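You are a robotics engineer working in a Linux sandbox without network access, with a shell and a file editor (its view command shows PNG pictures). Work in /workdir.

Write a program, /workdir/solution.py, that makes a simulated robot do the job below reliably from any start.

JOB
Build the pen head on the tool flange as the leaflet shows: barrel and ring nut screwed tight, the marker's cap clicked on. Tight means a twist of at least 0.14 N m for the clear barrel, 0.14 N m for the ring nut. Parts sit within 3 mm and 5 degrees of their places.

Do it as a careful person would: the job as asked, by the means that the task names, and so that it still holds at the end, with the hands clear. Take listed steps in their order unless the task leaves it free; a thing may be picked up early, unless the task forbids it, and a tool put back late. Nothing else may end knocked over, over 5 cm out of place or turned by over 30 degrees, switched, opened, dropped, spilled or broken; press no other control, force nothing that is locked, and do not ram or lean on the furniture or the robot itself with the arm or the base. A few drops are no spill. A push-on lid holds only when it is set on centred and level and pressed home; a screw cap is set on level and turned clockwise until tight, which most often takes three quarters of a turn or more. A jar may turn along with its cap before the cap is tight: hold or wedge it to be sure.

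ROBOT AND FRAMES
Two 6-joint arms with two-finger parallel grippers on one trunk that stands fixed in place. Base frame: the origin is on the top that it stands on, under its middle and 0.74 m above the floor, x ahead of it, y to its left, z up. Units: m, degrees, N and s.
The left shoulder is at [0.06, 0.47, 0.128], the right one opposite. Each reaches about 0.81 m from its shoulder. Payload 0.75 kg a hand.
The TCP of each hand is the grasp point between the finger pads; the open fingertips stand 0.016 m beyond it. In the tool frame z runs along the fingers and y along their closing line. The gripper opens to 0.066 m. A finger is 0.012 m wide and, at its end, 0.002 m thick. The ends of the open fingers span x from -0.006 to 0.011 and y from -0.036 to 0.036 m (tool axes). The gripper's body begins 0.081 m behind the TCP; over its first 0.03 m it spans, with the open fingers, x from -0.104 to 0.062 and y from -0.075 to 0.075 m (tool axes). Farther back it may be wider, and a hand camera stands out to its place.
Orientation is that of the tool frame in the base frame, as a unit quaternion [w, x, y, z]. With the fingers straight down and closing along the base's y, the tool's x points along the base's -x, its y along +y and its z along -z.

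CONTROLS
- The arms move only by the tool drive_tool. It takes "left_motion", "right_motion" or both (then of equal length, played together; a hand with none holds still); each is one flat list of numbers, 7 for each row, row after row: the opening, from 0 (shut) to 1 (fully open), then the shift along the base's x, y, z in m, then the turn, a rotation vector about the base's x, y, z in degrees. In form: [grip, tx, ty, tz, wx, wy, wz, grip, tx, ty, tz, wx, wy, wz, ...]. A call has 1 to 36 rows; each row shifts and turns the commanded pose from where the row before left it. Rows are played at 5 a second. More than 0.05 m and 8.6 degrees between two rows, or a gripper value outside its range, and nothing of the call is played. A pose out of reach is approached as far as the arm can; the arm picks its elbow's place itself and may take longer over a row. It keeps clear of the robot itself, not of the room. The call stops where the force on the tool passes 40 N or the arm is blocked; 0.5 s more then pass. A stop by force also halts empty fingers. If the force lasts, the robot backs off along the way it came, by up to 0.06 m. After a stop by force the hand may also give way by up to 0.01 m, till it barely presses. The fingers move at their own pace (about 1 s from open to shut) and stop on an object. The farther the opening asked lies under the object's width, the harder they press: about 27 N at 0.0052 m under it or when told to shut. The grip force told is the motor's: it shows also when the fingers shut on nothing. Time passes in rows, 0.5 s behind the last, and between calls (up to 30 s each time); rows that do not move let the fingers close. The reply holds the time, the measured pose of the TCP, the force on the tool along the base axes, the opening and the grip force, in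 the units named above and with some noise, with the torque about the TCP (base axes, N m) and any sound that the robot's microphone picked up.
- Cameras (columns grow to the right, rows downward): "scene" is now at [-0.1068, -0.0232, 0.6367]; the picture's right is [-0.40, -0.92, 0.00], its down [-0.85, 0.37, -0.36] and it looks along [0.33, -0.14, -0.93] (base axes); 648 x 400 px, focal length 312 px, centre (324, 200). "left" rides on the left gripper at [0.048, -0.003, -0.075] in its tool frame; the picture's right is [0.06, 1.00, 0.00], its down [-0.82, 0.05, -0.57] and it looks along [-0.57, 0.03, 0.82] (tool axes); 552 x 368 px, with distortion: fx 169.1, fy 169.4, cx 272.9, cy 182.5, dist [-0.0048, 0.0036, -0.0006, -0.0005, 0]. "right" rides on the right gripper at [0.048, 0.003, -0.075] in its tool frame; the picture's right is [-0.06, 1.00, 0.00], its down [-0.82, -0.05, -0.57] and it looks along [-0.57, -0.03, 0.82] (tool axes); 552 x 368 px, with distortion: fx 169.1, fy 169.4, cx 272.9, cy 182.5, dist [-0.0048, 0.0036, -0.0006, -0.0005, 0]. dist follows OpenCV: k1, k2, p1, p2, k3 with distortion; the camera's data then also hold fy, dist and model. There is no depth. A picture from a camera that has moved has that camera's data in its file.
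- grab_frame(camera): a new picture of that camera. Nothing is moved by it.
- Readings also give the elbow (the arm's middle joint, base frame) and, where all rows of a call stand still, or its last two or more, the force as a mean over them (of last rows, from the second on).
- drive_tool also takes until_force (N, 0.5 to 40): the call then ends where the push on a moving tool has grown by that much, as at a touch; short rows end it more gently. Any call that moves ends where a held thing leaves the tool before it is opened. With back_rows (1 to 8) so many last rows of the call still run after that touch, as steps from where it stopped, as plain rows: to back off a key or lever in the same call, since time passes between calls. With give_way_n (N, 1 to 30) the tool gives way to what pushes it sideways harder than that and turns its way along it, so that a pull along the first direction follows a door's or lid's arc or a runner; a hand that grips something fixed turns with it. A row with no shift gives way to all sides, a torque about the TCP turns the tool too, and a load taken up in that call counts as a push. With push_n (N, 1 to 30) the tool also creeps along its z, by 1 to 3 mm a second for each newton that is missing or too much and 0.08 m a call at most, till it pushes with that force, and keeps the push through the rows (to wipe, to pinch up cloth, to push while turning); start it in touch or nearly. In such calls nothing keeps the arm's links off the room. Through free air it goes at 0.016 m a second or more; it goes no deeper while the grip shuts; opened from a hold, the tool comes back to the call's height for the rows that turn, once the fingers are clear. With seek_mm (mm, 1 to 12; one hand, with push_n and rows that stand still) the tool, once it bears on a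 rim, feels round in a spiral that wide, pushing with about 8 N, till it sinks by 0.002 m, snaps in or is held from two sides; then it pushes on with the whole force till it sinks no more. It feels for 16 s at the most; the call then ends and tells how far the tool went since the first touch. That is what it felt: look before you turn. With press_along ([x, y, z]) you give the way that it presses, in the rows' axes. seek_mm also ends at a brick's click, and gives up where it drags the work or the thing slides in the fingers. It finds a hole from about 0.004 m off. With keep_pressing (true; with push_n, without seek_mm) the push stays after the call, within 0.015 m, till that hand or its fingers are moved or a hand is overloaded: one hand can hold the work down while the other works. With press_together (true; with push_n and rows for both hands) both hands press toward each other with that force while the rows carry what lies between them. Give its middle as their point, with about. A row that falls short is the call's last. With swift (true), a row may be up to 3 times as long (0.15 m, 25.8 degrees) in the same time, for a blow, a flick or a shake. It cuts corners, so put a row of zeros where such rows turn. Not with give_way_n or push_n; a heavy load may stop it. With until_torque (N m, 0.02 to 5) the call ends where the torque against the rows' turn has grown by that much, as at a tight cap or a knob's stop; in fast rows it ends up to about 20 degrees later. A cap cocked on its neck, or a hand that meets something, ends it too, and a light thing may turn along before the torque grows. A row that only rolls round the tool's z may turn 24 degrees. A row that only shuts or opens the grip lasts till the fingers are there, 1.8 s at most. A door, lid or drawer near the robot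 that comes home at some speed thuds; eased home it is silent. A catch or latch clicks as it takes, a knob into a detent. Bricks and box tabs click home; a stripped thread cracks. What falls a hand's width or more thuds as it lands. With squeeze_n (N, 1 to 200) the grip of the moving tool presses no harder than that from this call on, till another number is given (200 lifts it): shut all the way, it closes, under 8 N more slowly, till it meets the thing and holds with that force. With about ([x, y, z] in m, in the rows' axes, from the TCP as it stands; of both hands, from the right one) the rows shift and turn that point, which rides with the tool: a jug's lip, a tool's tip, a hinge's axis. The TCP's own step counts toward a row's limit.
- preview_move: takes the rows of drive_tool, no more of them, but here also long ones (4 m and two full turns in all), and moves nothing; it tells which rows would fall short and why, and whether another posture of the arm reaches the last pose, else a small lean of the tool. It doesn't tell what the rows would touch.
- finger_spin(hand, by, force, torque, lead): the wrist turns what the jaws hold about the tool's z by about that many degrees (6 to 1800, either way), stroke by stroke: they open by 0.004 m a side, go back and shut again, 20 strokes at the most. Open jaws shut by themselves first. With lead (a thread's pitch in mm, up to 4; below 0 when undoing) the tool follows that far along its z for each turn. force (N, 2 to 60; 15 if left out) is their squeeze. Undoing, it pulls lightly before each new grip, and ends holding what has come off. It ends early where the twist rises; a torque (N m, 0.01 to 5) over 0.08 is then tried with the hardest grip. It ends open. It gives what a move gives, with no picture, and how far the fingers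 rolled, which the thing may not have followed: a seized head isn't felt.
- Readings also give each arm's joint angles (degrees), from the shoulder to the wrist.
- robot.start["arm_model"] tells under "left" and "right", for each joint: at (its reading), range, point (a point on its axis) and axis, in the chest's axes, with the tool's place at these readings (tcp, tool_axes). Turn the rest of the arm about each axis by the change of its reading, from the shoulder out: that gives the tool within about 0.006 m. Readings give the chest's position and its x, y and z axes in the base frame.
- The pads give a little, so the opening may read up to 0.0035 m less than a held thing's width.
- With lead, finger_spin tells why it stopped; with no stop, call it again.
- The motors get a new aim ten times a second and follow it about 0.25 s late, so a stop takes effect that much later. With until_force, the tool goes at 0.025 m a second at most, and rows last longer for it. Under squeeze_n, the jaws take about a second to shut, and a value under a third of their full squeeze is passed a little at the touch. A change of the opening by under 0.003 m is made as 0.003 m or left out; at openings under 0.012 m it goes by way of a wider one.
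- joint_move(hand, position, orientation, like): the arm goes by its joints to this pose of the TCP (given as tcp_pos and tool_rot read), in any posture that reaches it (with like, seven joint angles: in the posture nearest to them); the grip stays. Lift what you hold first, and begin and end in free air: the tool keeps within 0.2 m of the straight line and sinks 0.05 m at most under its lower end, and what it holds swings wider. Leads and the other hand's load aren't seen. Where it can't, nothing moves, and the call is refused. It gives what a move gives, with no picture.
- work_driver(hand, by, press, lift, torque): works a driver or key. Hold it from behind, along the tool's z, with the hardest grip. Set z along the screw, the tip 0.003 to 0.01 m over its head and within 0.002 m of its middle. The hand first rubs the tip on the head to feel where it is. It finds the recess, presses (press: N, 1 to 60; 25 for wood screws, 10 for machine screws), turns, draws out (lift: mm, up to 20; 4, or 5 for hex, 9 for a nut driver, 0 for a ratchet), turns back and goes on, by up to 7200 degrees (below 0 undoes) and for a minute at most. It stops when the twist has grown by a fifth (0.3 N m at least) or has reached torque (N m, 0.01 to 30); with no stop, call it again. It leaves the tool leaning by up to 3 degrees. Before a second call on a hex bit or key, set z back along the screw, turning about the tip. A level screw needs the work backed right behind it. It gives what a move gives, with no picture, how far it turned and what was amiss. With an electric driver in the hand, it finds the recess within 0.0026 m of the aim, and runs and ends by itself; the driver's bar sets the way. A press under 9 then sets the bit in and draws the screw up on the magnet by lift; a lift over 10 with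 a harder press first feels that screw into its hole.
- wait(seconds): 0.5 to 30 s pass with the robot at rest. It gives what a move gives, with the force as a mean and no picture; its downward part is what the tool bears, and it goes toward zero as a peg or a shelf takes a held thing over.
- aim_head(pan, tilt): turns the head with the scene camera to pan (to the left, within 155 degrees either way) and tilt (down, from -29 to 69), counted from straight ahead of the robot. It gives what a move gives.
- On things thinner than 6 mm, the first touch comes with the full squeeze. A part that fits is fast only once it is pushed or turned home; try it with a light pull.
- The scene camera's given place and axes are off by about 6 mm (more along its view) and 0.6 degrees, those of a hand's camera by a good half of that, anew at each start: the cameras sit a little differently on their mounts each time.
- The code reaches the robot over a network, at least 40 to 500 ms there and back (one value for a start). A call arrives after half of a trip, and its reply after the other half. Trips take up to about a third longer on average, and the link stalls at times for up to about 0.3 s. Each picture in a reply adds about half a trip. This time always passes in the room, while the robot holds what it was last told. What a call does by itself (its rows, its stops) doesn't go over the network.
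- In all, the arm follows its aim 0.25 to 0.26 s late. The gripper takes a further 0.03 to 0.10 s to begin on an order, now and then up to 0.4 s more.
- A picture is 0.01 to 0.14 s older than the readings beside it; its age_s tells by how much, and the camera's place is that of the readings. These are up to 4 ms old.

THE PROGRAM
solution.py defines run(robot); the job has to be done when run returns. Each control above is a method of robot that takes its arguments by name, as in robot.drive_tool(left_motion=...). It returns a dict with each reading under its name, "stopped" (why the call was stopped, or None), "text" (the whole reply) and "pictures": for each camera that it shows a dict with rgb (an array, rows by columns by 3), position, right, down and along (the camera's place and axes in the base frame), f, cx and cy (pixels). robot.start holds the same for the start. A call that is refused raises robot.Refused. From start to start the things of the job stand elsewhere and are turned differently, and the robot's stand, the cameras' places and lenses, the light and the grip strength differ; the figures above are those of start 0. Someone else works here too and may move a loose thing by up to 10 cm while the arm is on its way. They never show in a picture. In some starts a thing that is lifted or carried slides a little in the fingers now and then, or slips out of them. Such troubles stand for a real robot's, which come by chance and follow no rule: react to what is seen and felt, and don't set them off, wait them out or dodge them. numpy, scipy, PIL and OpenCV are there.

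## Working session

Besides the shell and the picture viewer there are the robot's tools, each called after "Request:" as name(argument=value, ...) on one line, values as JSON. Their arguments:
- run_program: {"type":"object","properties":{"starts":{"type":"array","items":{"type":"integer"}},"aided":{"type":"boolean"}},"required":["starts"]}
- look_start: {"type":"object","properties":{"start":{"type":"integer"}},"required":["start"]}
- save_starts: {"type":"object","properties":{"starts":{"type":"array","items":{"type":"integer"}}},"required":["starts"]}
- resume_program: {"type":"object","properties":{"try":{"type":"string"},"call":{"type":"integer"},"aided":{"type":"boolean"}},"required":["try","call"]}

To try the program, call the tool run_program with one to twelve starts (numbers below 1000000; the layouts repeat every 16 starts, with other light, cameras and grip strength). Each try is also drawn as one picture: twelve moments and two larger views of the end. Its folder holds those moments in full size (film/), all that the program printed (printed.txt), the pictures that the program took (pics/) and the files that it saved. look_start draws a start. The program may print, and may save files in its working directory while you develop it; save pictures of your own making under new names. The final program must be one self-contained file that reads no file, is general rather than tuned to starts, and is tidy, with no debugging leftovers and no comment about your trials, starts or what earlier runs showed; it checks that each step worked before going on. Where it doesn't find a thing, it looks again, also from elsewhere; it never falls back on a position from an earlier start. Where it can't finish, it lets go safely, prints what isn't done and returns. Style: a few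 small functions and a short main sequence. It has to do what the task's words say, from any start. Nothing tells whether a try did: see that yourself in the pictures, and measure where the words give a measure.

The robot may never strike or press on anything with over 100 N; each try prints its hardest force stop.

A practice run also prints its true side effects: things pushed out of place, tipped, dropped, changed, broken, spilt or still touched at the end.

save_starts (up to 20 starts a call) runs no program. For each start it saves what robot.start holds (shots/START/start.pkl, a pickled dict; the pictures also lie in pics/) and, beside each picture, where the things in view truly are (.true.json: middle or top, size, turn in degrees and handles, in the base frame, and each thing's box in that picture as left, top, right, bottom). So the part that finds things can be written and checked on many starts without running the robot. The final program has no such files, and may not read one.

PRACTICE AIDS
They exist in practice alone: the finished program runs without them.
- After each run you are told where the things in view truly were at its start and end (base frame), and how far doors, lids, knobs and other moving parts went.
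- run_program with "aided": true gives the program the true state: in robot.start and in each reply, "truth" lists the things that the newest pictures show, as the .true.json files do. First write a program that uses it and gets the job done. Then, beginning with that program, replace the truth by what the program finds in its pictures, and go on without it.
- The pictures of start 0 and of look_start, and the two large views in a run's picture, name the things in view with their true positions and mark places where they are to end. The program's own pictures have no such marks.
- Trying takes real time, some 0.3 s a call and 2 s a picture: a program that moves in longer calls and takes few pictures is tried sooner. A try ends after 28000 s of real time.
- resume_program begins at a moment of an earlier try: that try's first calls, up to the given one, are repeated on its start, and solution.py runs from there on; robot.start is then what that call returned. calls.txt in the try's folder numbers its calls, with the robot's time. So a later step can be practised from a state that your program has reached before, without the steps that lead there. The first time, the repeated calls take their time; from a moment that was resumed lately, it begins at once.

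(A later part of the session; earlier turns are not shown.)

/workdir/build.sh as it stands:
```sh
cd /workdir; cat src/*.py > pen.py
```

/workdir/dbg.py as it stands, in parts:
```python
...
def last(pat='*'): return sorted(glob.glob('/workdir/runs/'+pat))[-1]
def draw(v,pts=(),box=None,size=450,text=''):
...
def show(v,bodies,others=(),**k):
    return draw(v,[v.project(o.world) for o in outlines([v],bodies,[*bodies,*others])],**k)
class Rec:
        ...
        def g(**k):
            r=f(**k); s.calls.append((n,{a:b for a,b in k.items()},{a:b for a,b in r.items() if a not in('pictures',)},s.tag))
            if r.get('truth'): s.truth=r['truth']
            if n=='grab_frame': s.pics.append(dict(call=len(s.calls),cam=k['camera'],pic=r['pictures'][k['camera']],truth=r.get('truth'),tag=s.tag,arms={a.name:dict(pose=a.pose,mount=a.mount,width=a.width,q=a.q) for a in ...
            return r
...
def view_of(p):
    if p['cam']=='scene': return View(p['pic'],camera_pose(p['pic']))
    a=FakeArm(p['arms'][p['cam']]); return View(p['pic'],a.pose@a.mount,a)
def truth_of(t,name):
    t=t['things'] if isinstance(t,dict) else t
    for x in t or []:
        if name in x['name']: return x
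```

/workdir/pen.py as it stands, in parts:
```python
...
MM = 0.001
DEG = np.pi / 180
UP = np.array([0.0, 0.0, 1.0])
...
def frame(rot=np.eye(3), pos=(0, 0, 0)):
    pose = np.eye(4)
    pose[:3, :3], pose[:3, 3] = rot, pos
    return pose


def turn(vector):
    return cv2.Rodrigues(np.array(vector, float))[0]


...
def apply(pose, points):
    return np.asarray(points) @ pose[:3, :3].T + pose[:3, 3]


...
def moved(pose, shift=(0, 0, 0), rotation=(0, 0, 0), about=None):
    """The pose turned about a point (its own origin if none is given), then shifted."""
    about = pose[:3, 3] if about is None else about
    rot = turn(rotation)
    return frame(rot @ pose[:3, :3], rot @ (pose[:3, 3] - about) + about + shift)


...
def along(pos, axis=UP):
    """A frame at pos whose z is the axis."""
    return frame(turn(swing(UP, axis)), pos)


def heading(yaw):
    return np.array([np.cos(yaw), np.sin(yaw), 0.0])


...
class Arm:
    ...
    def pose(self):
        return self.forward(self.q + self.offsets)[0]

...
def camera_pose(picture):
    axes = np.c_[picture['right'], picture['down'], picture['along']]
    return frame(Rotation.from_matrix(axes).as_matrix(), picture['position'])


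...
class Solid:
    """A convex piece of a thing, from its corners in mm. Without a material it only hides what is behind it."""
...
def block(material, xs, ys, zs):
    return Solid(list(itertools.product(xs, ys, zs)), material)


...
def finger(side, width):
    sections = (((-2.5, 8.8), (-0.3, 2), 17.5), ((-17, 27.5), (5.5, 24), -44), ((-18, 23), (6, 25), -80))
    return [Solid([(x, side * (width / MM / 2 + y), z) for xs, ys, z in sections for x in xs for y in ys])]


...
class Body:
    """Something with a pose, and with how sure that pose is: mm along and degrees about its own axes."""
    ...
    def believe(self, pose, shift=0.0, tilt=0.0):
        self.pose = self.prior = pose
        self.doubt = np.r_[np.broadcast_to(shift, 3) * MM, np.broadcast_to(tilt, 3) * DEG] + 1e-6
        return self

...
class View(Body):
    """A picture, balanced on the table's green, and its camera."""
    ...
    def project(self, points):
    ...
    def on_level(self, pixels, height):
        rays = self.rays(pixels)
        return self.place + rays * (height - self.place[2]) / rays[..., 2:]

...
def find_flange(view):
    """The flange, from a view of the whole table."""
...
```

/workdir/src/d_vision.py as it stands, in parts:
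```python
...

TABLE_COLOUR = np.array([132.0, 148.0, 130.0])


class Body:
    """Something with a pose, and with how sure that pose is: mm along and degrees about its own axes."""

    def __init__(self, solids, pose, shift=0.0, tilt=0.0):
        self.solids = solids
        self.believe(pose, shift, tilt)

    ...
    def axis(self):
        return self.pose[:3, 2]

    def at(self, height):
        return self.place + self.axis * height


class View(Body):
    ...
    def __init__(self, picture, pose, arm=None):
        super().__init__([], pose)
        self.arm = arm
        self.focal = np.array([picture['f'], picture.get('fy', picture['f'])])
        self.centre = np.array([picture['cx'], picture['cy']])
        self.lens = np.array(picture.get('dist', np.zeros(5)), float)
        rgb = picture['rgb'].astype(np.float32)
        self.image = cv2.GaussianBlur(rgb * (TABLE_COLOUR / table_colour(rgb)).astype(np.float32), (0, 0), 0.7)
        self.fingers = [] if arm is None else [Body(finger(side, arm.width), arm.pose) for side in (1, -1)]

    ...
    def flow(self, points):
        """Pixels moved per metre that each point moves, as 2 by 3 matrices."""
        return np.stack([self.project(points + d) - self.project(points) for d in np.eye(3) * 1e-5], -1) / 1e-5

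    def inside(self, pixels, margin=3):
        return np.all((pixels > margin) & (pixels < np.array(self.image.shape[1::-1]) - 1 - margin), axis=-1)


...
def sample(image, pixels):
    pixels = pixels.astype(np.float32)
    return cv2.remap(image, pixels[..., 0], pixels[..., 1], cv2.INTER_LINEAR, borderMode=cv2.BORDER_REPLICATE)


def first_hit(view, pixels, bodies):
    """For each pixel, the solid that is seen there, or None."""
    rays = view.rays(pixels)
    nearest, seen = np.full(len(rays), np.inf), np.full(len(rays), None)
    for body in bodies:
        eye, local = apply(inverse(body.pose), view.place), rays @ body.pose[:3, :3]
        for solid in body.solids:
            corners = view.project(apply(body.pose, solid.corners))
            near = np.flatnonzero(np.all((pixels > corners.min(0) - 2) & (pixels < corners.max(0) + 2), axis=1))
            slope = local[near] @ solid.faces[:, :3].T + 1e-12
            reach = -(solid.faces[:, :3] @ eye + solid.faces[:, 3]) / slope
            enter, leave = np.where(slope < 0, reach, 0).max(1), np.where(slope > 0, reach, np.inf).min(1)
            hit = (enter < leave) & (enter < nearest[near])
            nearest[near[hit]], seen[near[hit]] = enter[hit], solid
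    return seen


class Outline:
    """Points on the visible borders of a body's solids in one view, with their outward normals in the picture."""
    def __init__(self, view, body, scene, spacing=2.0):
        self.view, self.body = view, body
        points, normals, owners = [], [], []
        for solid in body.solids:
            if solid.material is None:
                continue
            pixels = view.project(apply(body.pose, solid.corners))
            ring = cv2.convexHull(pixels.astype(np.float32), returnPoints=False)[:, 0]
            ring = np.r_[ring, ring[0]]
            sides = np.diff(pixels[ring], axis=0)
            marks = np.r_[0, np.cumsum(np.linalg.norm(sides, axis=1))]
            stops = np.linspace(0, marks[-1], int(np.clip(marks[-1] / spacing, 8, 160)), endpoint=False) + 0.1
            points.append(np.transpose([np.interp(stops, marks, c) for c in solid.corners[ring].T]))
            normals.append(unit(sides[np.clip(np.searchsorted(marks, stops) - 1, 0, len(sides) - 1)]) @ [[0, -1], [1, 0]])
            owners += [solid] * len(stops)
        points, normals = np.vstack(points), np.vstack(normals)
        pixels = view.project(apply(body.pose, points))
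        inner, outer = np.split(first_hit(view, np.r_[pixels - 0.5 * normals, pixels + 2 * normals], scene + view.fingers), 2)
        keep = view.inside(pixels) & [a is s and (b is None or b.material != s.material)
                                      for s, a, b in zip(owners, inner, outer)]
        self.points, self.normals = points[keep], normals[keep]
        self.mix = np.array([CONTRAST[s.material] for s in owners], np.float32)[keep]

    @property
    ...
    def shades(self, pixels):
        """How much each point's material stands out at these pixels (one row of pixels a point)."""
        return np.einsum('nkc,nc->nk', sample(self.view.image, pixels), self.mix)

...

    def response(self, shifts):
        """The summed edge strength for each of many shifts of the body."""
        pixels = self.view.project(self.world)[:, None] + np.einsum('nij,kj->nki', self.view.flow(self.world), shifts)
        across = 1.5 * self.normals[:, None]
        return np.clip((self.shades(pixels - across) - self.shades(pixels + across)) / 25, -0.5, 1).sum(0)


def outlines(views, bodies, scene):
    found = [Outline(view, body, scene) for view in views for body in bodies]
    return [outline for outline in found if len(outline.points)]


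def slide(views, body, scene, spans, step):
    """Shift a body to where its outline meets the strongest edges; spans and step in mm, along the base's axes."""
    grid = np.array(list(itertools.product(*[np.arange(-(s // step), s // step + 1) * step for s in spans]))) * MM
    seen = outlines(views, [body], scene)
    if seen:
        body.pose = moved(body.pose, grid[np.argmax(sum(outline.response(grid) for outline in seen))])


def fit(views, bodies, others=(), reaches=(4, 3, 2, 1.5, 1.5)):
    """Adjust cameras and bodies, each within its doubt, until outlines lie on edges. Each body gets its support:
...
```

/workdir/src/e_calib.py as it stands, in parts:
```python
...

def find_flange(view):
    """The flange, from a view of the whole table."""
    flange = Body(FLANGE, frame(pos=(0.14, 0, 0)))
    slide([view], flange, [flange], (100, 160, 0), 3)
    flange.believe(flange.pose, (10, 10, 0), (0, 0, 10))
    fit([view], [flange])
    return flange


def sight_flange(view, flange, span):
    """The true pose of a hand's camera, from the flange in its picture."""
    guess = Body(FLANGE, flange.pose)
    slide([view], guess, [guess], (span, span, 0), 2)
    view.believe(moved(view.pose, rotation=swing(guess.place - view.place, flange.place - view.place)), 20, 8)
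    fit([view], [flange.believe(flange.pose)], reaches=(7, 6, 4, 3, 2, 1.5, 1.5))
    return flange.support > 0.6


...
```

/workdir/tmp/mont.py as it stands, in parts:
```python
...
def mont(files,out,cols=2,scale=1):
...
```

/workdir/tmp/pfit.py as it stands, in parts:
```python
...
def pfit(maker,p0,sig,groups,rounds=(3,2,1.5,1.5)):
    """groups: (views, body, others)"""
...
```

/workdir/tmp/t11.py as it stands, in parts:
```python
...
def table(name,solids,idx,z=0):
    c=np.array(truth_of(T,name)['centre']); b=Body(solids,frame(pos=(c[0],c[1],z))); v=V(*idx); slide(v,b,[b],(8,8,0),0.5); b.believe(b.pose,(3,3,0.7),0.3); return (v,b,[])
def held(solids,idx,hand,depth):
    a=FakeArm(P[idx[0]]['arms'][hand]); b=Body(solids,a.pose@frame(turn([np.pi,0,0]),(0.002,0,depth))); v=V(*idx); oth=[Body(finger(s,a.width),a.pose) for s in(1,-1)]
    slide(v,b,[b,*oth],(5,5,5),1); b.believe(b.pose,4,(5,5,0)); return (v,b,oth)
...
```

View /workdir/tmp/m.png

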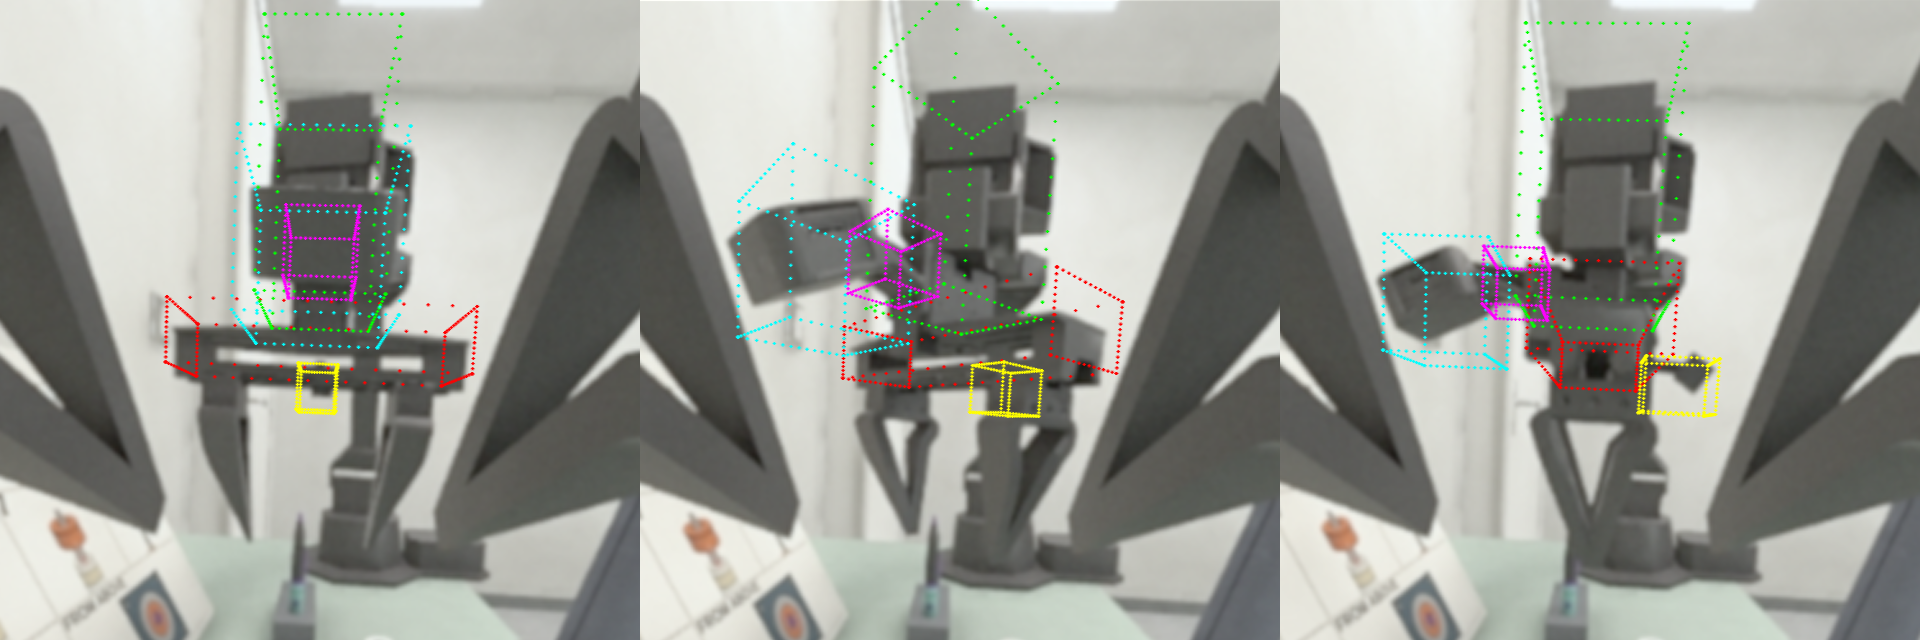

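```bash
cd /workdir/tmp && cat > t13.py <<'E'
from pfit import *
D=pickle.load(open(last('008*')+'/log.pkl','rb')); P=D['pics']
def box(b):
    C=np.array(list(itertools.product(*b)))*MM
    return np.array([C[i]+(C[j]-C[i])*t for i in range(8) for j in range(i) if bin(i^j).count('1')==1 for t in np.linspace(0,1,24)])
t=truth_of(D['start']['truth'],'leaflet'); LF=frame(turn(UP*(t['yaw']+90)*DEG),[*t['centre'][:2],0])
L=[((-96,-210,0),(-96,210,0)),((-96,-210,0),(0,-210,265)),((-96,210,0),(0,210,265)),((0,-210,265),(0,210,265))]
pts=[box(((-22,22),(-22,22),(0,400))),np.vstack([rod(None,48,0,40).corners]),box(((134,171),(-280,-180),(0,34))),apply(LF,np.vstack([np.linspace(a,b,30) for a,b in L])*MM)]
ims=[]
for k in (0,5,11,12,29,45):
    v=view_of(P[k]); v.image=255*(v.image/255)**0.7
    pp=[p[(p-v.place)@v.axis>0.03] for p in pts]
    ims.append(draw(v,[v.project(p) for p in pp],box=(*v.centre,275),size=660)[100:560][::-1,::-1])
mont(ims,'m.png',3)
E
python t13.py
```

```text
(no output)
```

View /workdir/tmp/m.png

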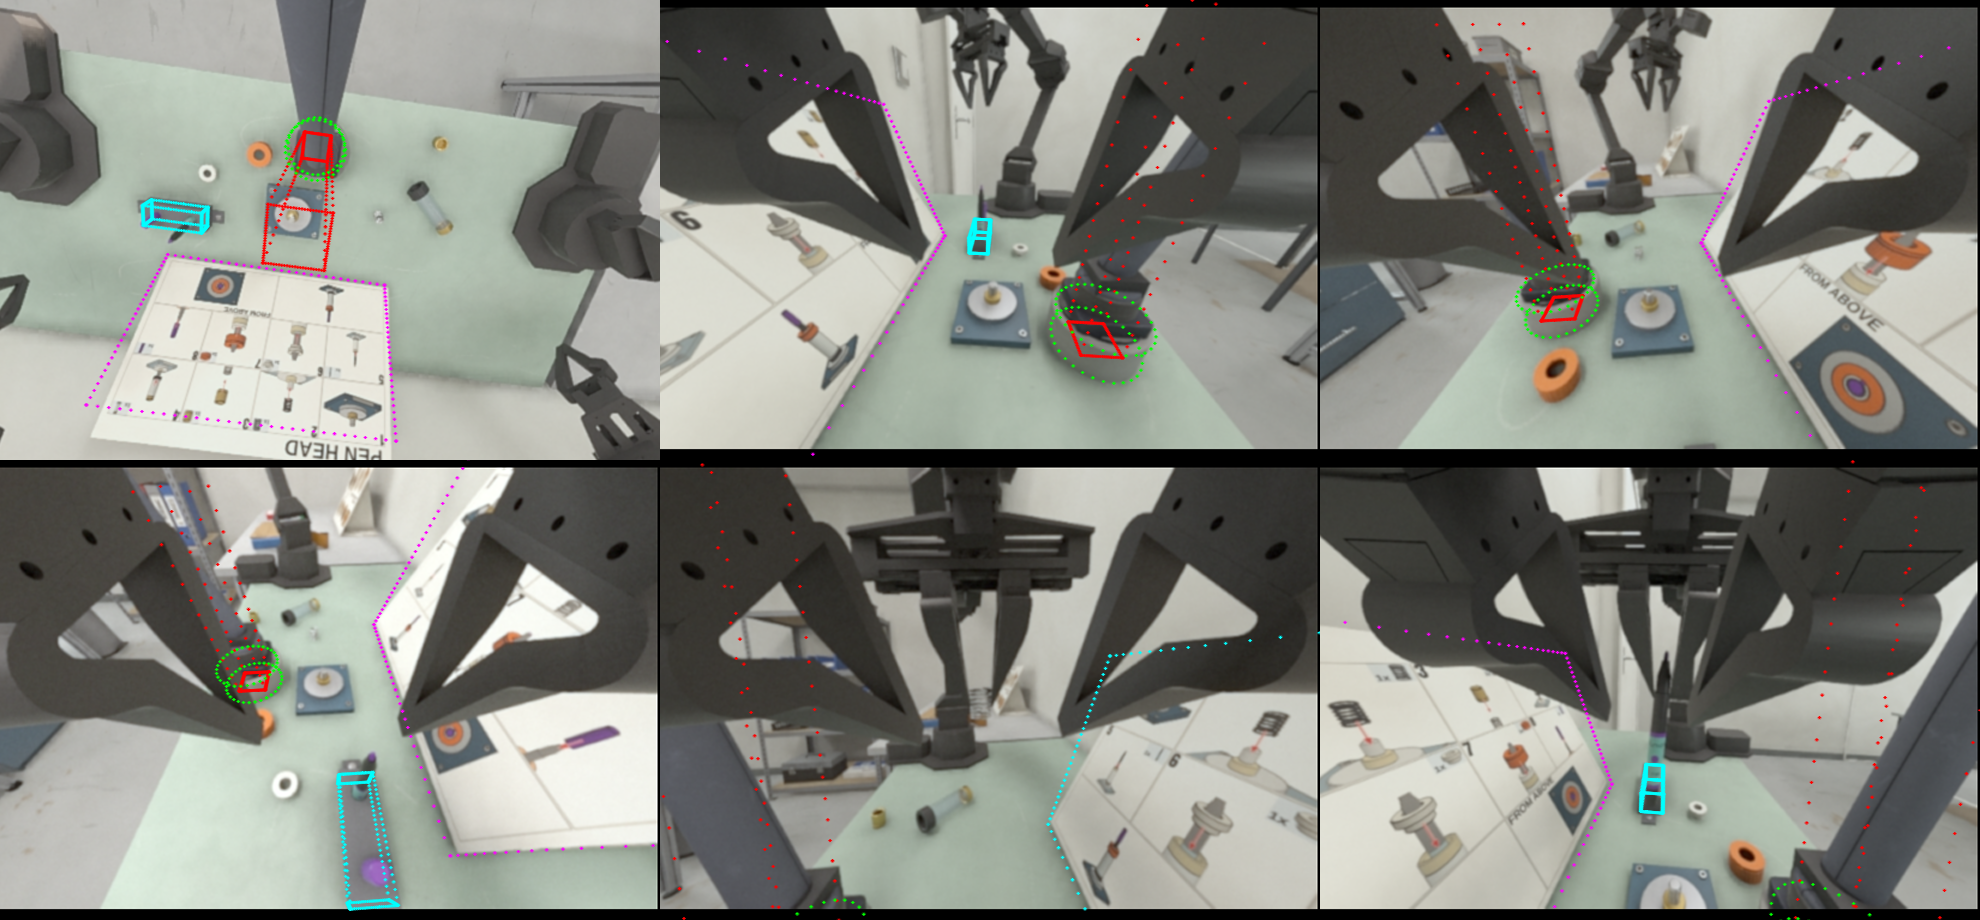

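```bash
cd /workdir/tmp && cat > t14.py <<'E'
from pfit import *
import json
D=pickle.load(open(last('008*')+'/log.pkl','rb')); P=D['pics']
for s in range(0,16,2):
    st=pickle.load(open(f'../shots/{s}/start.pkl','rb')); print(s,np.array(st['pictures']['scene']['position'])*1000,st['head pan, tilt'],st['chest position'],np.array(st['arm_model']['left']['point'][0])*1000)
def V(*i): return [view_of(P[k]).believe(view_of(P[k]).pose,0.4,0.2) for k in i]
ims=[]
def go(name,mk,p0,sig,G,**k):
    p=pfit(mk,p0,sig,G,**k); print(name,p,[round(g[1].support,2) for g in G],[(g[1].place*1000).round(1) for g in G[:1]])
    for v,b,o in G:
        for w in v: 
            try: ims.append(show(w,[b],o,size=450,text=name))
            except ValueError: pass
mk=lambda w,l,h:[block('black',(-w,w),(-l,l),(0,h))]; p0=(17,50,36)
b=Body(mk(*p0),frame(pos=(0.152,-0.229,-0.002))); b.believe(b.pose,(3,3,0.5),(0,0,1))
go('stand',mk,p0,(3,5,4),[(V(12,41,65,66),b,[])],rounds=(5,4,3,2))
mk=lambda d,h,w:[Solid([(x+t,y,z) for x,z in ((0,1),(d,h)) for y in (-w,w) for t in (0,2)],'white')]; p0=(140,265,210)
b=Body(mk(*p0),frame(turn(UP*-1*DEG),(0.243,-0.045,0))); b.believe(b.pose,(8,8,0.5),(0,0,1))
go('leaflet',mk,p0,(30,1,1),[(V(0,5,11),b,[])],rounds=(9,6,4,3,2))
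v=view_of(P[0]); print(v.on_level(np.array([[473.,382-0]]),0.265))
pts=[np.vstack([np.linspace((x,y,70),(x-190,y,600),60) for x in(-20,20) for y in(-20,20)])*MM]
for k in (29,45):
    v=view_of(P[k]); ims.append(draw(v,[v.project(p) for p in pts],box=(*v.centre,275),size=450))
mont(ims,'m.png',4)
E
python t14.py
```

```text
0 [-106.8  -23.2  636.7] [-23.5, 68.8] [0.0, 0.0001, 0.1278] [ 60. 470. -48.]
2 [-105.9   10.2  634.7] [10.7, 70.9] [0.0001, 0.0, 0.1278] [ 60. 470. -48.]
4 [-102.1    3.4  636.7] [3.4, 68.8] [0.0, 0.0001, 0.128] [ 60. 470. -48.]
6 [-102.9  -10.6  636.7] [-10.5, 68.8] [0.0, -0.0001, 0.1279] [ 60. 470. -48.]
8 [-98.7 -10.9 640. ] [-10.0, 65.7] [-0.0, 0.0, 0.128] [ 60. 470. -48.]
10 [-94.2  -9.6 643.6] [-8.3, 62.4] [-0.0, 0.0, 0.128] [ 60. 470. -48.]
12 [-102.2    8.2  637. ] [8.1, 68.5] [0.0001, 0.0001, 0.1281] [ 60. 470. -48.]
14 [-103.4   12.8  636.7] [12.8, 68.8] [0.0, 0.0001, 0.1278] [ 60. 470. -48.]
stand [19.67 53.16 39.97] [np.float32(0.72)] [array([ 152.8, -230.6,   -2.1])]
leaflet [151.13 264.9  213.39] [np.float32(0.98)] [array([247.9, -41.1,   0.1])]
[[-0.14 -0.16  0.27]]
```

View /workdir/tmp/m.png

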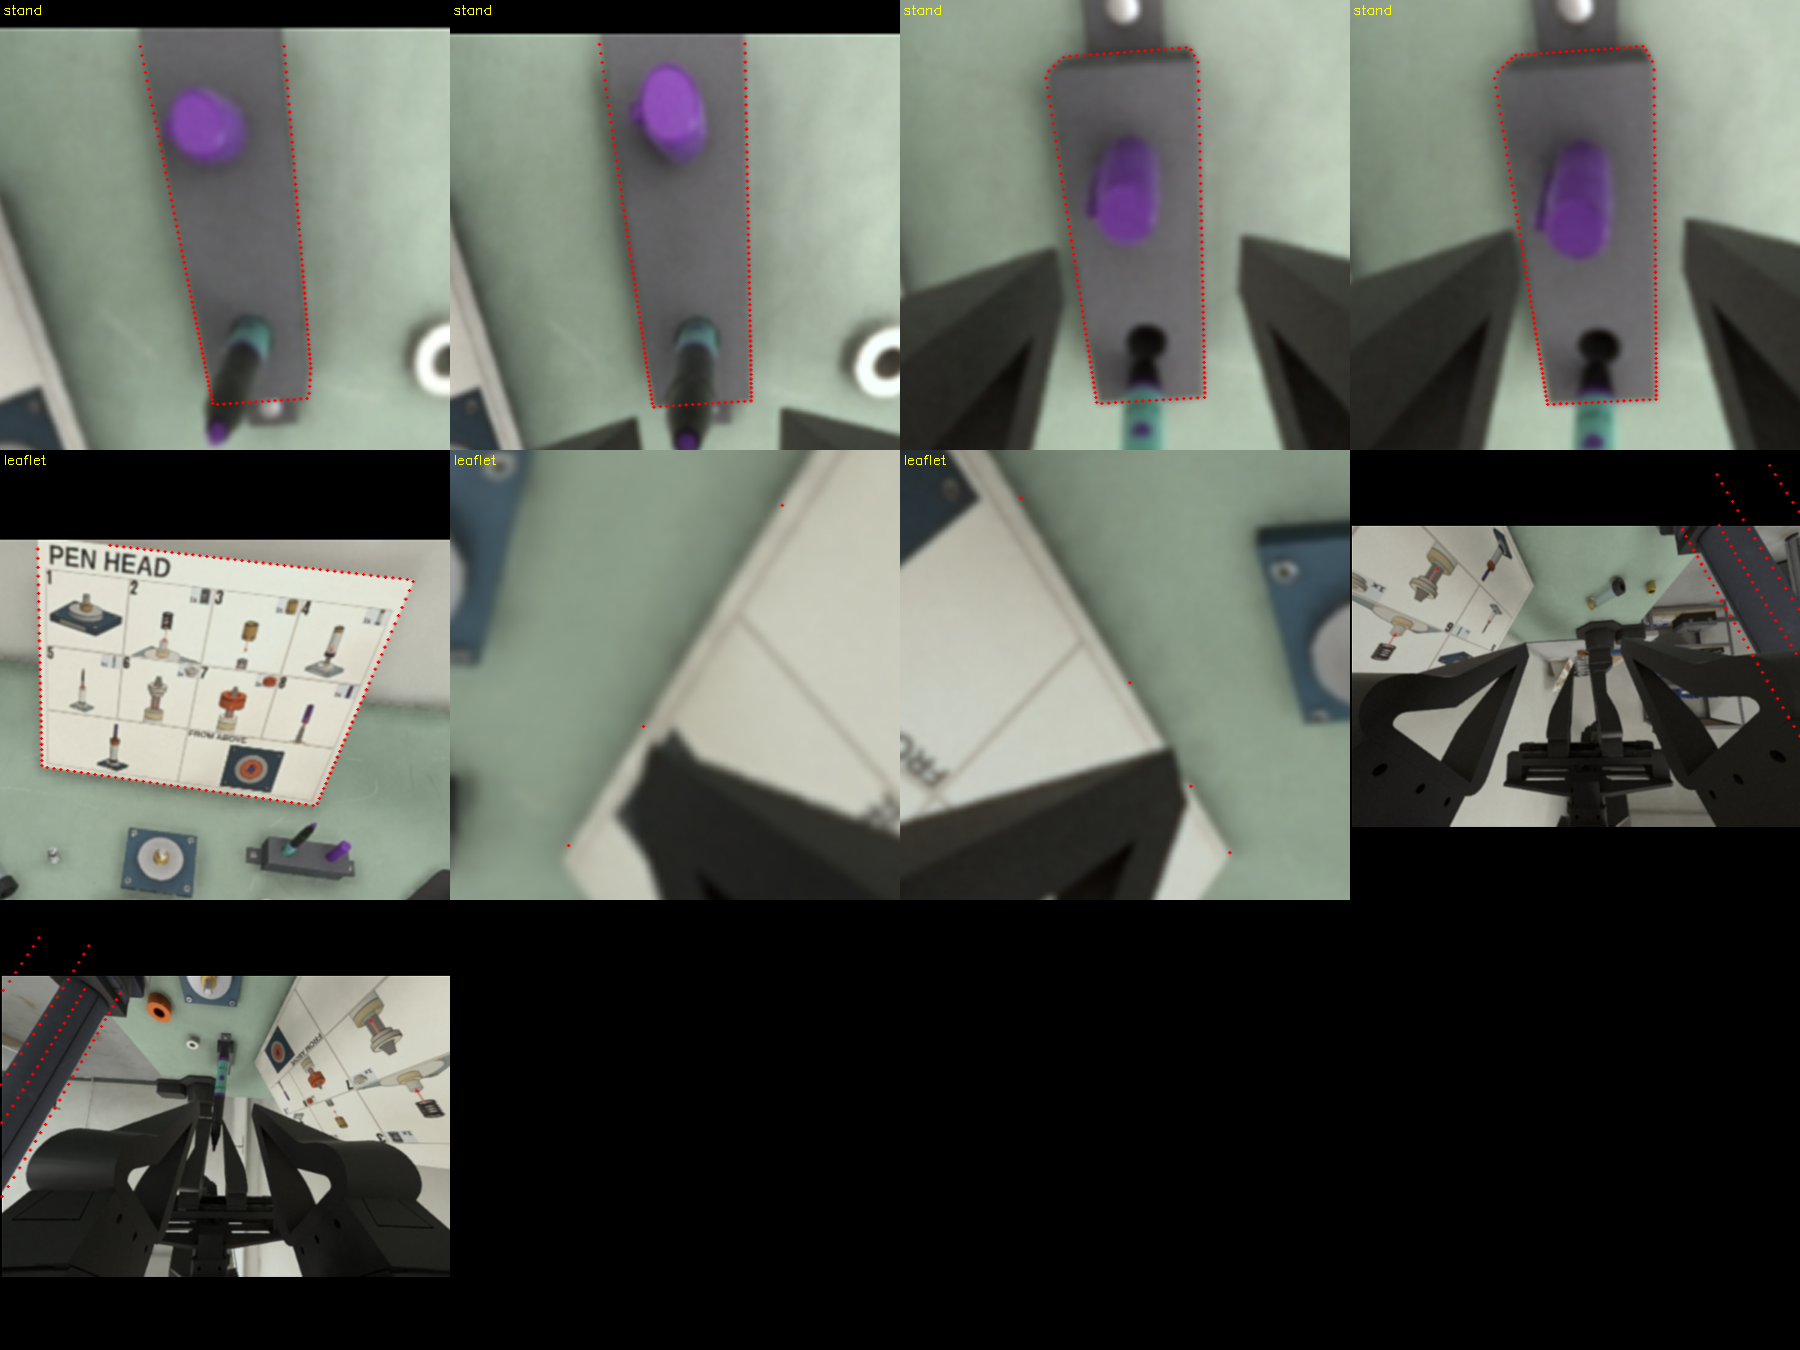

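```bash
cd /workdir/tmp
cat > t15.py <<'E'
from pfit import *
import json
rows=[]
for s in range(16):
    st=pickle.load(open(f'../shots/{s}/start.pkl','rb')); p=st['pictures']['scene']; v=View(p,camera_pose(p))
    T=json.load(open(f'../shots/{s}/pics/000_scene.true.json')); fl=find_flange(v); c=np.array(truth_of(T,'ink')['centre']); off=fl.place-[0.12,c[1]+0.17,0]
    row=[]
    for n in('spring','plunger','bush','nut','barrel'):
        t=truth_of(T,n); h=32 if n=='barrel' else 16
        row.append(draw(v,box=(*v.project(np.array(t['centre'])+off),h),size=112))
    rows.append(np.vstack(row))
cv2.imwrite('m.png',np.hstack(rows))
E
python t15.py
```

```text
(no output)
```

View /workdir/tmp/m.png

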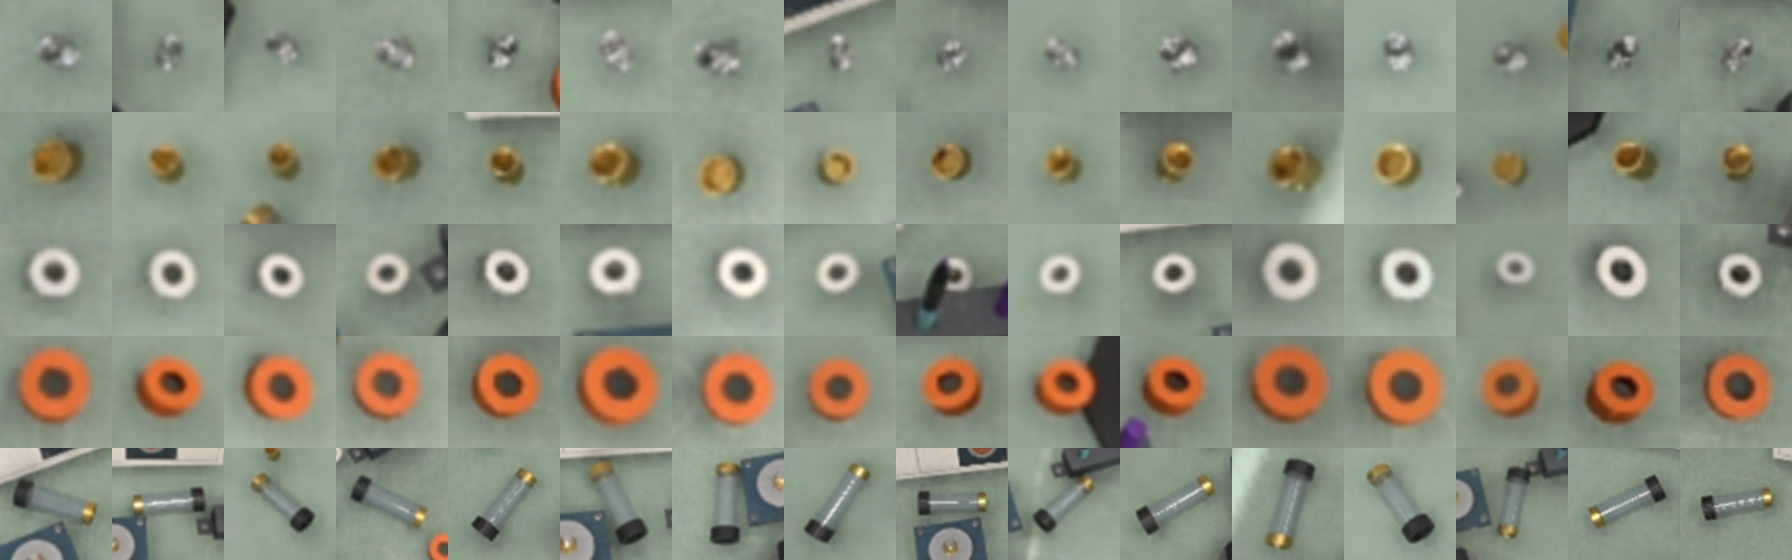

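```bash
cd /workdir && cat > src/c_shapes.py <<'E'


# ---------------------------------------------------------------- shapes

class Solid:
    """A convex piece of a thing, from its corners in mm. Without a material it only hides what is behind it."""

    def __init__(self, corners, material=None):
        self.corners, self.material = np.array(corners, float) * MM, material
        self.faces = np.unique(ConvexHull(self.corners).equations.round(8), axis=0)


def lathe(material, *rings, at=(0, 0), sides=32):
    """A round solid from (radius, height) pairs."""
    around = np.arange(sides) * 2 * np.pi / sides
    return Solid([(at[0] + r * np.cos(a), at[1] + r * np.sin(a), z) for r, z in rings for a in around], material)


def rod(material, radius, low, high, **where):
    return lathe(material, (radius, low), (radius, high), **where)


def block(material, xs, ys, zs):
    return Solid(list(itertools.product(xs, ys, zs)), material)


def taper(material, *sections):
    """A solid from rectangular sections: (x range, y range, z)."""
    return Solid([(x, y, z) for xs, ys, z in sections for x in xs for y in ys], material)


def fingers(width):
    sections = (((-2.5, 8.8), (-0.3, 2), 17.5), ((-17, 27.5), (5.5, 24), -44), ((-18, 23), (6, 25), -80))
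    return [taper(None, *[(xs, side * (np.array(ys) + width / MM / 2), z) for xs, ys, z in sections]) for side in (1, -1)]


PALM = [block(None, (-24, 26), (-75, 75), (-103, -80)), rod(None, 40, -225, -103, sides=8),
        block(None, (-106, -30), (-26, 26), (-138, -92)), block(None, (25, 62), (-10, 10), (-92, -68))]
FLANGE = [block('blue', (-45, 45), (-50, 50), (0, 11)), rod(None, 31, 11, 20.5), rod('metal', 31.1, 20.5, 20.7, sides=48),
          *[rod('metal', 4.1, 13.8, 14, at=at, sides=16) for at in itertools.product((-36, 36), (-41, 41))],
          rod('brass', 9.9, 20.7, 33), rod(None, 5.5, 33, 50)]
STAND = [block('black', (-20, 20), (-53, 53), (0, 40)), block(None, (-11, 11), (-75, 75), (0, 6))]
LEAFLET = [taper('white', ((0, 2), (-212, 212), 0), ((151, 153), (-212, 212), 265)),
           taper(None, ((4, 195), (-208, 208), 0), ((152, 156), (-208, 208), 262))]
TRUNK = [rod(None, 52, 0, 45, sides=12), rod(None, 42, 45, 95, sides=12),
         taper(None, ((-22, 24), (-22, 22), 70), ((-240, -195), (-22, 22), 600)),
         *[rod(None, radius, 0, height, at=(60, y), sides=12) for y in (-470, 470) for radius, height in ((103, 22), (70, 150))]]
E
python - <<'E'
s=open('/workdir/src/d_vision.py').read()
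s=s.replace('''TABLE_COLOUR = np.array([132.0, 148.0, 130.0])
''','''TABLE_COLOUR = np.array([132.0, 148.0, 130.0])

# For each material, the mix of red, green and blue in which it stands out from its surroundings.
CONTRAST = {
    'blue': (-1.0, 0.0, 0.0), 'metal': (1.0, 0.0, 0.0), 'brass': (1.0, 0.0, -1.0), 'orange': (0.8, -0.8, 0.0),
    'white': (0.6, 0.0, 0.4), 'black': (-0.3, -0.4, -0.3), 'purple': (0.5, -1.0, 0.5), 'teal': (-1.0, 1.0, 0.0),
    'steel': (1.1, -2.0, 1.1), 'hole': (-0.6, -0.2, -0.2),
}
''')
s=s.replace("self.fingers = [] if arm is None else [Body(finger(side, arm.width), arm.pose) for side in (1, -1)]",
"self.fingers = [] if arm is None else [Body(fingers(arm.width), arm.pose)]")
s=s.replace('''def first_hit(view, pixels, bodies):
    """For each pixel, the solid that is seen there, or None."""''','''def likeness(colours, material):
    """From 0 to 1, how much these colours look like a material."""
    def ramp(value, none, full):
        return np.clip((value - none) / (full - none), 0, 1)

    level = colours.mean(-1) + 8
    red, blue = (colours[..., 0] - colours[..., 1]) / level, (colours[..., 2] - colours[..., 1]) / level
    grey = ramp(red + blue, -0.21, -0.09) * ramp(np.abs(red) + np.abs(blue), 0.35, 0.2)
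    return {
        'orange': ramp(red, 0.4, 0.65) * ramp(blue, 0, -0.2), 'brass': ramp(blue, -0.22, -0.42) * ramp(red, 0.65, 0.48),
        'purple': ramp(red, 0.08, 0.25) * ramp(blue, 0.15, 0.4), 'teal': ramp(red, -0.22, -0.38) * ramp(level, 50, 80),
        'white': grey * ramp(level, 130, 160), 'steel': grey * ramp(level, 40, 70),
        'black': ramp(level, 110, 75), 'hole': ramp(level, 150, 110),
    }[material]


def first_hit(view, pixels, bodies, through=('clear',)):
    """For each pixel, the solid that is seen there, or None."""''')
s=s.replace('''        for solid in body.solids:
            corners = view.project(apply(body.pose, solid.corners))
''','''        for solid in body.solids:
            if solid.material in through:
                continue
            corners = view.project(apply(body.pose, solid.corners))
''')
s=s.replace("            if solid.material is None:\n                continue\n            pixels","            if solid.material not in CONTRAST:\n                continue\n            pixels")
s=s.replace('''        self.mix = np.array([CONTRAST[s.material] for s in owners], np.float32)[keep]
''','''        self.materials = np.array([s.material for s in owners])[keep]
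        self.mix = np.array([CONTRAST[s.material] for s in owners], np.float32)[keep]
''')
s=s.replace('''    def response(self, shifts):
        """The summed edge strength for each of many shifts of the body."""
        pixels = self.view.project(self.world)[:, None] + np.einsum('nij,kj->nki', self.view.flow(self.world), shifts)
        across = 1.5 * self.normals[:, None]
        return np.clip((self.shades(pixels - across) - self.shades(pixels + across)) / 25, -0.5, 1).sum(0)
''','''    def flanks(self, shifts, inward, outward):
        """Pixels just inside and just outside each point, for each of many shifts of the body."""
        pixels = self.view.project(self.world)[:, None] + np.einsum('nij,kj->nki', self.view.flow(self.world), shifts)
        return pixels - inward * self.normals[:, None], pixels + outward * self.normals[:, None]

    def response(self, shifts):
        """The summed edge strength for each shift."""
        inner, outer = self.flanks(shifts, 1.5, 1.5)
        return np.clip((self.shades(inner) - self.shades(outer)) / 25, -0.5, 1).sum(0)

    def match(self, shifts):
        """For each shift, from 0 to 1, how far each material's colour is inside its outline and not outside."""
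        inner, outer = (sample(self.view.image, pixels) for pixels in self.flanks(shifts, 1.2, 2))
        scores = [(likeness(inner[own], material) - likeness(outer[own], material)).sum(0) / (own.sum() + 1)
                  for material in set(self.materials) for own in [self.materials == material]]
        return (np.mean(scores, axis=0) + np.min(scores, axis=0)) / 2
''')
s=s.replace('''def slide(views, body, scene, spans, step):
    """Shift a body to where its outline meets the strongest edges; spans and step in mm, along the base's axes."""
    grid = np.array(list(itertools.product(*[np.arange(-(s // step), s // step + 1) * step for s in spans]))) * MM
    seen = outlines(views, [body], scene)
''','''def lattice(spans, step):
    return np.array(list(itertools.product(*[np.arange(-(s // step), s // step + 1) * step for s in spans]))) * MM


def slide(views, body, others, spans, step):
    """Shift a body to where its outline meets the strongest edges; spans and step in mm, along the base's axes."""
    grid, seen = lattice(spans, step), outlines(views, [body], [body, *others])
''')
open('/workdir/src/d_vision.py','w').write(s)
s=open('/workdir/src/e_calib.py').read()
s=s.replace('''def find_flange(view):
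    """The flange, from a view of the whole table."""
    flange = Body(FLANGE, frame(pos=(0.14, 0, 0)))
    slide([view], flange, [flange], (100, 160, 0), 3)
    flange.believe(flange.pose, (10, 10, 0), (0, 0, 10))
    fit([view], [flange])
    return flange


''','').replace("slide([view], guess, [guess],","slide([view], guess, [],")
open('/workdir/src/e_calib.py','w').write(s)
E
cat > src/d_zparts.py <<'E'


# ---------------------------------------------------------------- finding things

class Part(Body):
    """A loose round part; its origin is the middle of its lower end. Sizes are given in mm.

    colour, mark: its most telling material and how far up that is. waist: how thick it is where it is held.
    pinch: how far up the fingertips go. seat: the height of its lower end in the finished pen head."""

    def __init__(self, name, solids, colour, mark, waist, pinch, seat):
        super().__init__(solids, frame())
        self.name, self.colour = name, colour
        self.mark, self.waist, self.pinch, self.seat = np.array([mark, waist, pinch, seat]) * MM
        self.corners = np.vstack([solid.corners for solid in solids])
        self.length, self.radius = self.corners[:, 2].max(), self.corners[:, 0].max()
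        self.known = False

    def rests(self):
        """The poses in which it may rest on the bench, with its mark over the origin."""
        lean = -2 * DEG * (self.length > 0.09 and self.radius > 0.015)
        lying = [heading(yaw) + lean * UP for yaw in np.arange(0, 360, 12 if self.length > 0.04 else 30) * DEG]
        poses = [frame(), frame(turn([np.pi, 0, 0]))] + [along((0, 0, 0), axis) for axis in lying]
        return [moved(pose, -pose[:3, 2] * self.mark * [1, 1, 0] - UP * apply(pose, self.corners)[:, 2].min()) for pose in poses]


def make_parts():
    return [
        Part('spring', [rod('steel', 8.1, 0, 24)], 'steel', 12, 16.5, 12, 33),
        Part('plunger', [rod('brass', 10.4, 0, 24), rod('hole', 7.2, 24, 24.1)], 'brass', 12, 21, 12, 57),
        Part('barrel', [rod('black', 18, 0, 16), rod('clear', 14.5, 16, 88), rod('brass', 15.3, 88, 100)], 'brass', 94, 30, 82, 20.7),
        Part('marker', [rod('black', 6.3, 0, 21), rod('teal', 6.3, 23, 64), rod('black', 6.3, 66, 104),
                        lathe('black', (6, 104), (3, 121)), lathe('purple', (2.6, 121), (1, 128))], 'teal', 44, 13, 72, 62),
        Part('bush', [rod('white', 11, 0, 8), rod('white', 14.5, 8, 16), rod('hole', 7.3, 16, 16.1)], 'white', 14, 29, 10.5, 112.7),
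        Part('nut', [rod('orange', 20.1, 0, 20), rod('hole', 9.2, 20, 20.1)], 'orange', 16, 40, 9, 112),
        Part('cap', [lathe('purple', (7.6, 0), (6.4, 46))], 'purple', 23, 15, 24, 160),
    ]


def find_fixture(view, solids, middle, spans, others):
    """Something that stands on the bench nearly square to the robot."""
    tries = [Body(solids, frame(turn(UP * yaw * DEG), middle)) for yaw in (0, -4, 4)]
    for body in tries:
        slide([view], body, others, spans, 3)
        fit([view], [body.believe(body.pose, (10, 10, 0), (0, 0, 5))], others)
    return max(tries, key=lambda body: body.support)


def patches(view, part, others, count):
    """The pixels where the part's colour stands out most as a patch of its size, on the free bench."""
    grid = lattice((260, 480, 0), 2).reshape(261, 481, 3) + [0.12, 0, min(part.mark, part.radius)]
    pixels = view.project(grid)
    seen = likeness(sample(view.image, pixels), part.colour) * view.inside(pixels)
    core, wide = (cv2.GaussianBlur(seen, (0, 0), k * part.radius / (2 * MM)) for k in (0.8, 2))
    score = core - wide
    peaks = (score > 0.02) & (score == cv2.dilate(score, np.ones((11, 11))))
    pixels = pixels[peaks][np.argsort(-score[peaks])]
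    if len(pixels):
        pixels = pixels[np.equal(first_hit(view, pixels, others + view.fingers, through=()), None)]
    return pixels[:count]


def rate(view, part, pose, others, span=4):
    """How well the part matches the picture near a pose, and the pose where it matches best."""
    body, shifts = Body(part.solids, pose), lattice((span, span, 0), 1)
    outline = Outline(view, body, [body, *others])
    if len(outline.points) < 6:
        return 0.0, pose
    scores = outline.match(shifts)
    return scores.max(), moved(pose, shifts[scores.argmax()])


def spot(view, part, others, count=4):
    """Where and how the part may be resting on the bench: (score, pose) pairs, best first."""
    found = []
    for pixel in patches(view, part, others, count):
        poses = [moved(rest, view.on_level(pixel, apply(rest, UP * part.mark)[2]) * [1, 1, 0]) for rest in part.rests()]
        found.append(max((rate(view, part, pose, others) for pose in poses), key=lambda pair: pair[0]))
    return sorted(found, key=lambda pair: -pair[0])
E
sh build.sh; cat > tmp/t16.py <<'E'
from pfit import *
import json,time
for s in map(int,sys.argv[1:]):
    t0=time.time()
    st=pickle.load(open(f'../shots/{s}/start.pkl','rb')); p=st['pictures']['scene']; v=View(p,camera_pose(p))
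    T=json.load(open(f'../shots/{s}/pics/000_scene.true.json')); tr=Body(TRUNK,frame())
    fl=find_fixture(v,FLANGE,(0.14,0,0),(100,160,0),[tr]); sd=find_fixture(v,STAND,(0.14,-0.2,0),(100,120,0),[tr,fl]); lf=find_fixture(v,LEAFLET,(0.25,0,0),(90,150,0),[tr,fl,sd])
    c=np.array(truth_of(T,'ink')['centre']); off=fl.place-[0.12,c[1]+0.17,0]; t=truth_of(T,'leaflet')
    out=f"{s} fl{fl.support:.2f} sd{sd.support:.2f}{((sd.place-off-c)[:2]*1000).round()} lf{lf.support:.2f}"+(f"{((lf.place-off-t['centre'])[:2]*1000).round()}" if t else '')
    parts={p.name:p for p in make_parts()}; known=[tr,fl,sd,lf]
    for n in('nut','barrel','plunger','bush','spring'):
        P=parts[n]; F=spot(v,P,known); t=truth_of(T,n)
        if not F: out+=f' {n} NONE'; continue
        P.pose=F[0][1]; known.append(P); e=np.linalg.norm((P.at(P.length/2)-off-t['centre'])[:2])*1000
        out+=f" |{n[:3]} {F[0][0]:.2f}/{F[1][0] if F[1:] else 0:.2f} e{e:.0f}{'!!!' if e>15 else ''} z{P.axis[2]:.0f}"
    print(out,f'{time.time()-t0:.0f}s')
E
cd tmp; python t16.py $(seq 0 15)
```

```text
0 fl0.98 sd0.63[  3. -27.] lf0.50 |nut 0.68/0.00 e5 z-1 |bar 0.58/0.15 e2 z-0 |plu 0.68/0.00 e3 z-1 |bus 0.86/0.25 e4 z1 |spr 0.87/0.35 e2 z1 3s
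1 fl0.97 sd0.65[  3. -29.] lf0.94 |nut 0.77/0.00 e6 z0 |bar 0.43/0.35 e2 z-0 |plu 0.75/0.00 e4 z-1 |bus 0.87/0.20 e4 z1 |spr 0.71/0.41 e3 z1 3s
2 fl0.96 sd0.61[  1. -28.] lf0.52[-91.   7.] |nut 0.74/0.00 e5 z0 |bar 0.34/0.16 e3 z-0 |plu 0.66/0.00 e6 z-1 |bus 0.87/0.32 e3 z1 |spr 0.82/0.55 e6 z1 3s
3 fl0.96 sd0.62[  5. -26.] lf0.47[-91.  -1.] |nut 0.64/0.00 e8 z0 |bar 0.50/0.15 e6 z-0 |plu 0.50/0.00 e3 z-1 |bus 0.91/0.45 e3 z0 |spr 0.92/0.37 e3 z1 3s
4 fl0.98 sd0.59[  4. -27.] lf0.39[-97.  -8.] |nut 0.87/0.00 e4 z-1 |bar 0.61/0.53 e134!!! z-0 |plu 0.49/0.00 e84!!! z-1 |bus 0.89/0.31 e5 z0 |spr 0.80/0.52 e5 z1 3s
5 fl0.96 sd0.60[  3. -29.] lf1.00[-91.   2.] |nut 0.78/0.00 e4 z-1 |bar 0.37/0.15 e89!!! z-0 |plu 0.65/0.00 e3 z-1 |bus 0.28/0.25 e519!!! z0 |spr 0.91/0.59 e3 z1 3s
6 fl0.67 sd0.74[  5. -33.] lf0.61[-87.   4.] |nut 0.91/0.00 e5 z-1 |bar 0.28/0.14 e8 z-0 |plu 0.77/0.00 e5 z-1 |bus 0.78/0.25 e9 z1 |spr 0.86/0.55 e6 z1 3s
7 fl0.98 sd0.62[  1. -28.] lf0.66[-91.  -1.] |nut 0.64/0.00 e3 z1 |bar 0.51/0.31 e5 z-0 |plu 0.70/0.00 e3 z-1 |bus 0.86/0.18 e1 z0 |spr 0.90/0.41 e4 z1 3s
8 fl0.99 sd0.74[  1. -29.] lf0.69[-93.   4.] |nut 0.89/0.00 e4 z-1 |bar 0.61/0.15 e3 z-0 |plu 0.74/0.00 e4 z-1 |bus 0.60/0.31 e2 z0 |spr 0.89/0.58 e1 z1 3s
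9 fl0.98 sd0.69[  3. -29.] lf0.91[-93.   0.] |nut 0.94/0.00 e2 z0 |bar 0.30/0.16 e4 z-0 |plu 0.70/0.00 e2 z-1 |bus 0.85/0.41 e1 z0 |spr 0.90/0.43 e4 z1 3s
10 fl0.97 sd0.63[  4. -28.] lf0.62[-92.   2.] |nut 0.84/0.00 e5 z-1 |bar 0.57/0.52 e2 z-0 |plu 0.82/0.00 e4 z-1 |bus 0.90/0.26 e2 z1 |spr 0.88/0.42 e3 z1 3s
11 fl0.99 sd0.61[  6. -28.] lf0.70 |nut 0.72/0.00 e3 z0 |bar 0.48/0.16 e1 z-0 |plu 0.57/0.00 e3 z-1 |bus 0.85/0.27 e3 z1 |spr 0.83/0.40 e3 z1 3s
12 fl0.99 sd0.59[  3. -30.] lf0.75[-91.   1.] |nut 0.68/0.00 e3 z1 |bar 0.40/0.37 e69!!! z-0 |plu 0.40/0.00 e155!!! z0 |bus 0.87/0.28 e3 z1 |spr 0.88/0.55 e3 z1 3s
13 fl0.96 sd0.71[  4. -33.] lf0.79[-88.   5.] |nut 0.65/0.00 e1 z0 |bar 0.53/0.48 e4 z-0 |plu 0.70/0.00 e1 z-1 |bus 0.93/0.13 e6 z0 |spr 0.86/0.41 e1 z1 3s
14 fl0.97 sd0.61[  2. -25.] lf0.45 |nut 0.75/0.00 e12 z0 |bar 0.60/0.28 e5 z-0 |plu 0.67/0.11 e8 z-1 |bus 0.91/0.20 e6 z1 |spr 0.83/0.47 e3 z1 3s
15 fl0.97 sd0.61[  2. -28.] lf0.66[-90.  -2.] |nut 0.84/0.00 e4 z-1 |bar 0.63/0.54 e2 z-0 |plu 0.80/0.00 e4 z-1 |bus 0.95/0.31 e1 z0 |spr 0.89/0.48 e2 z1 3s
```

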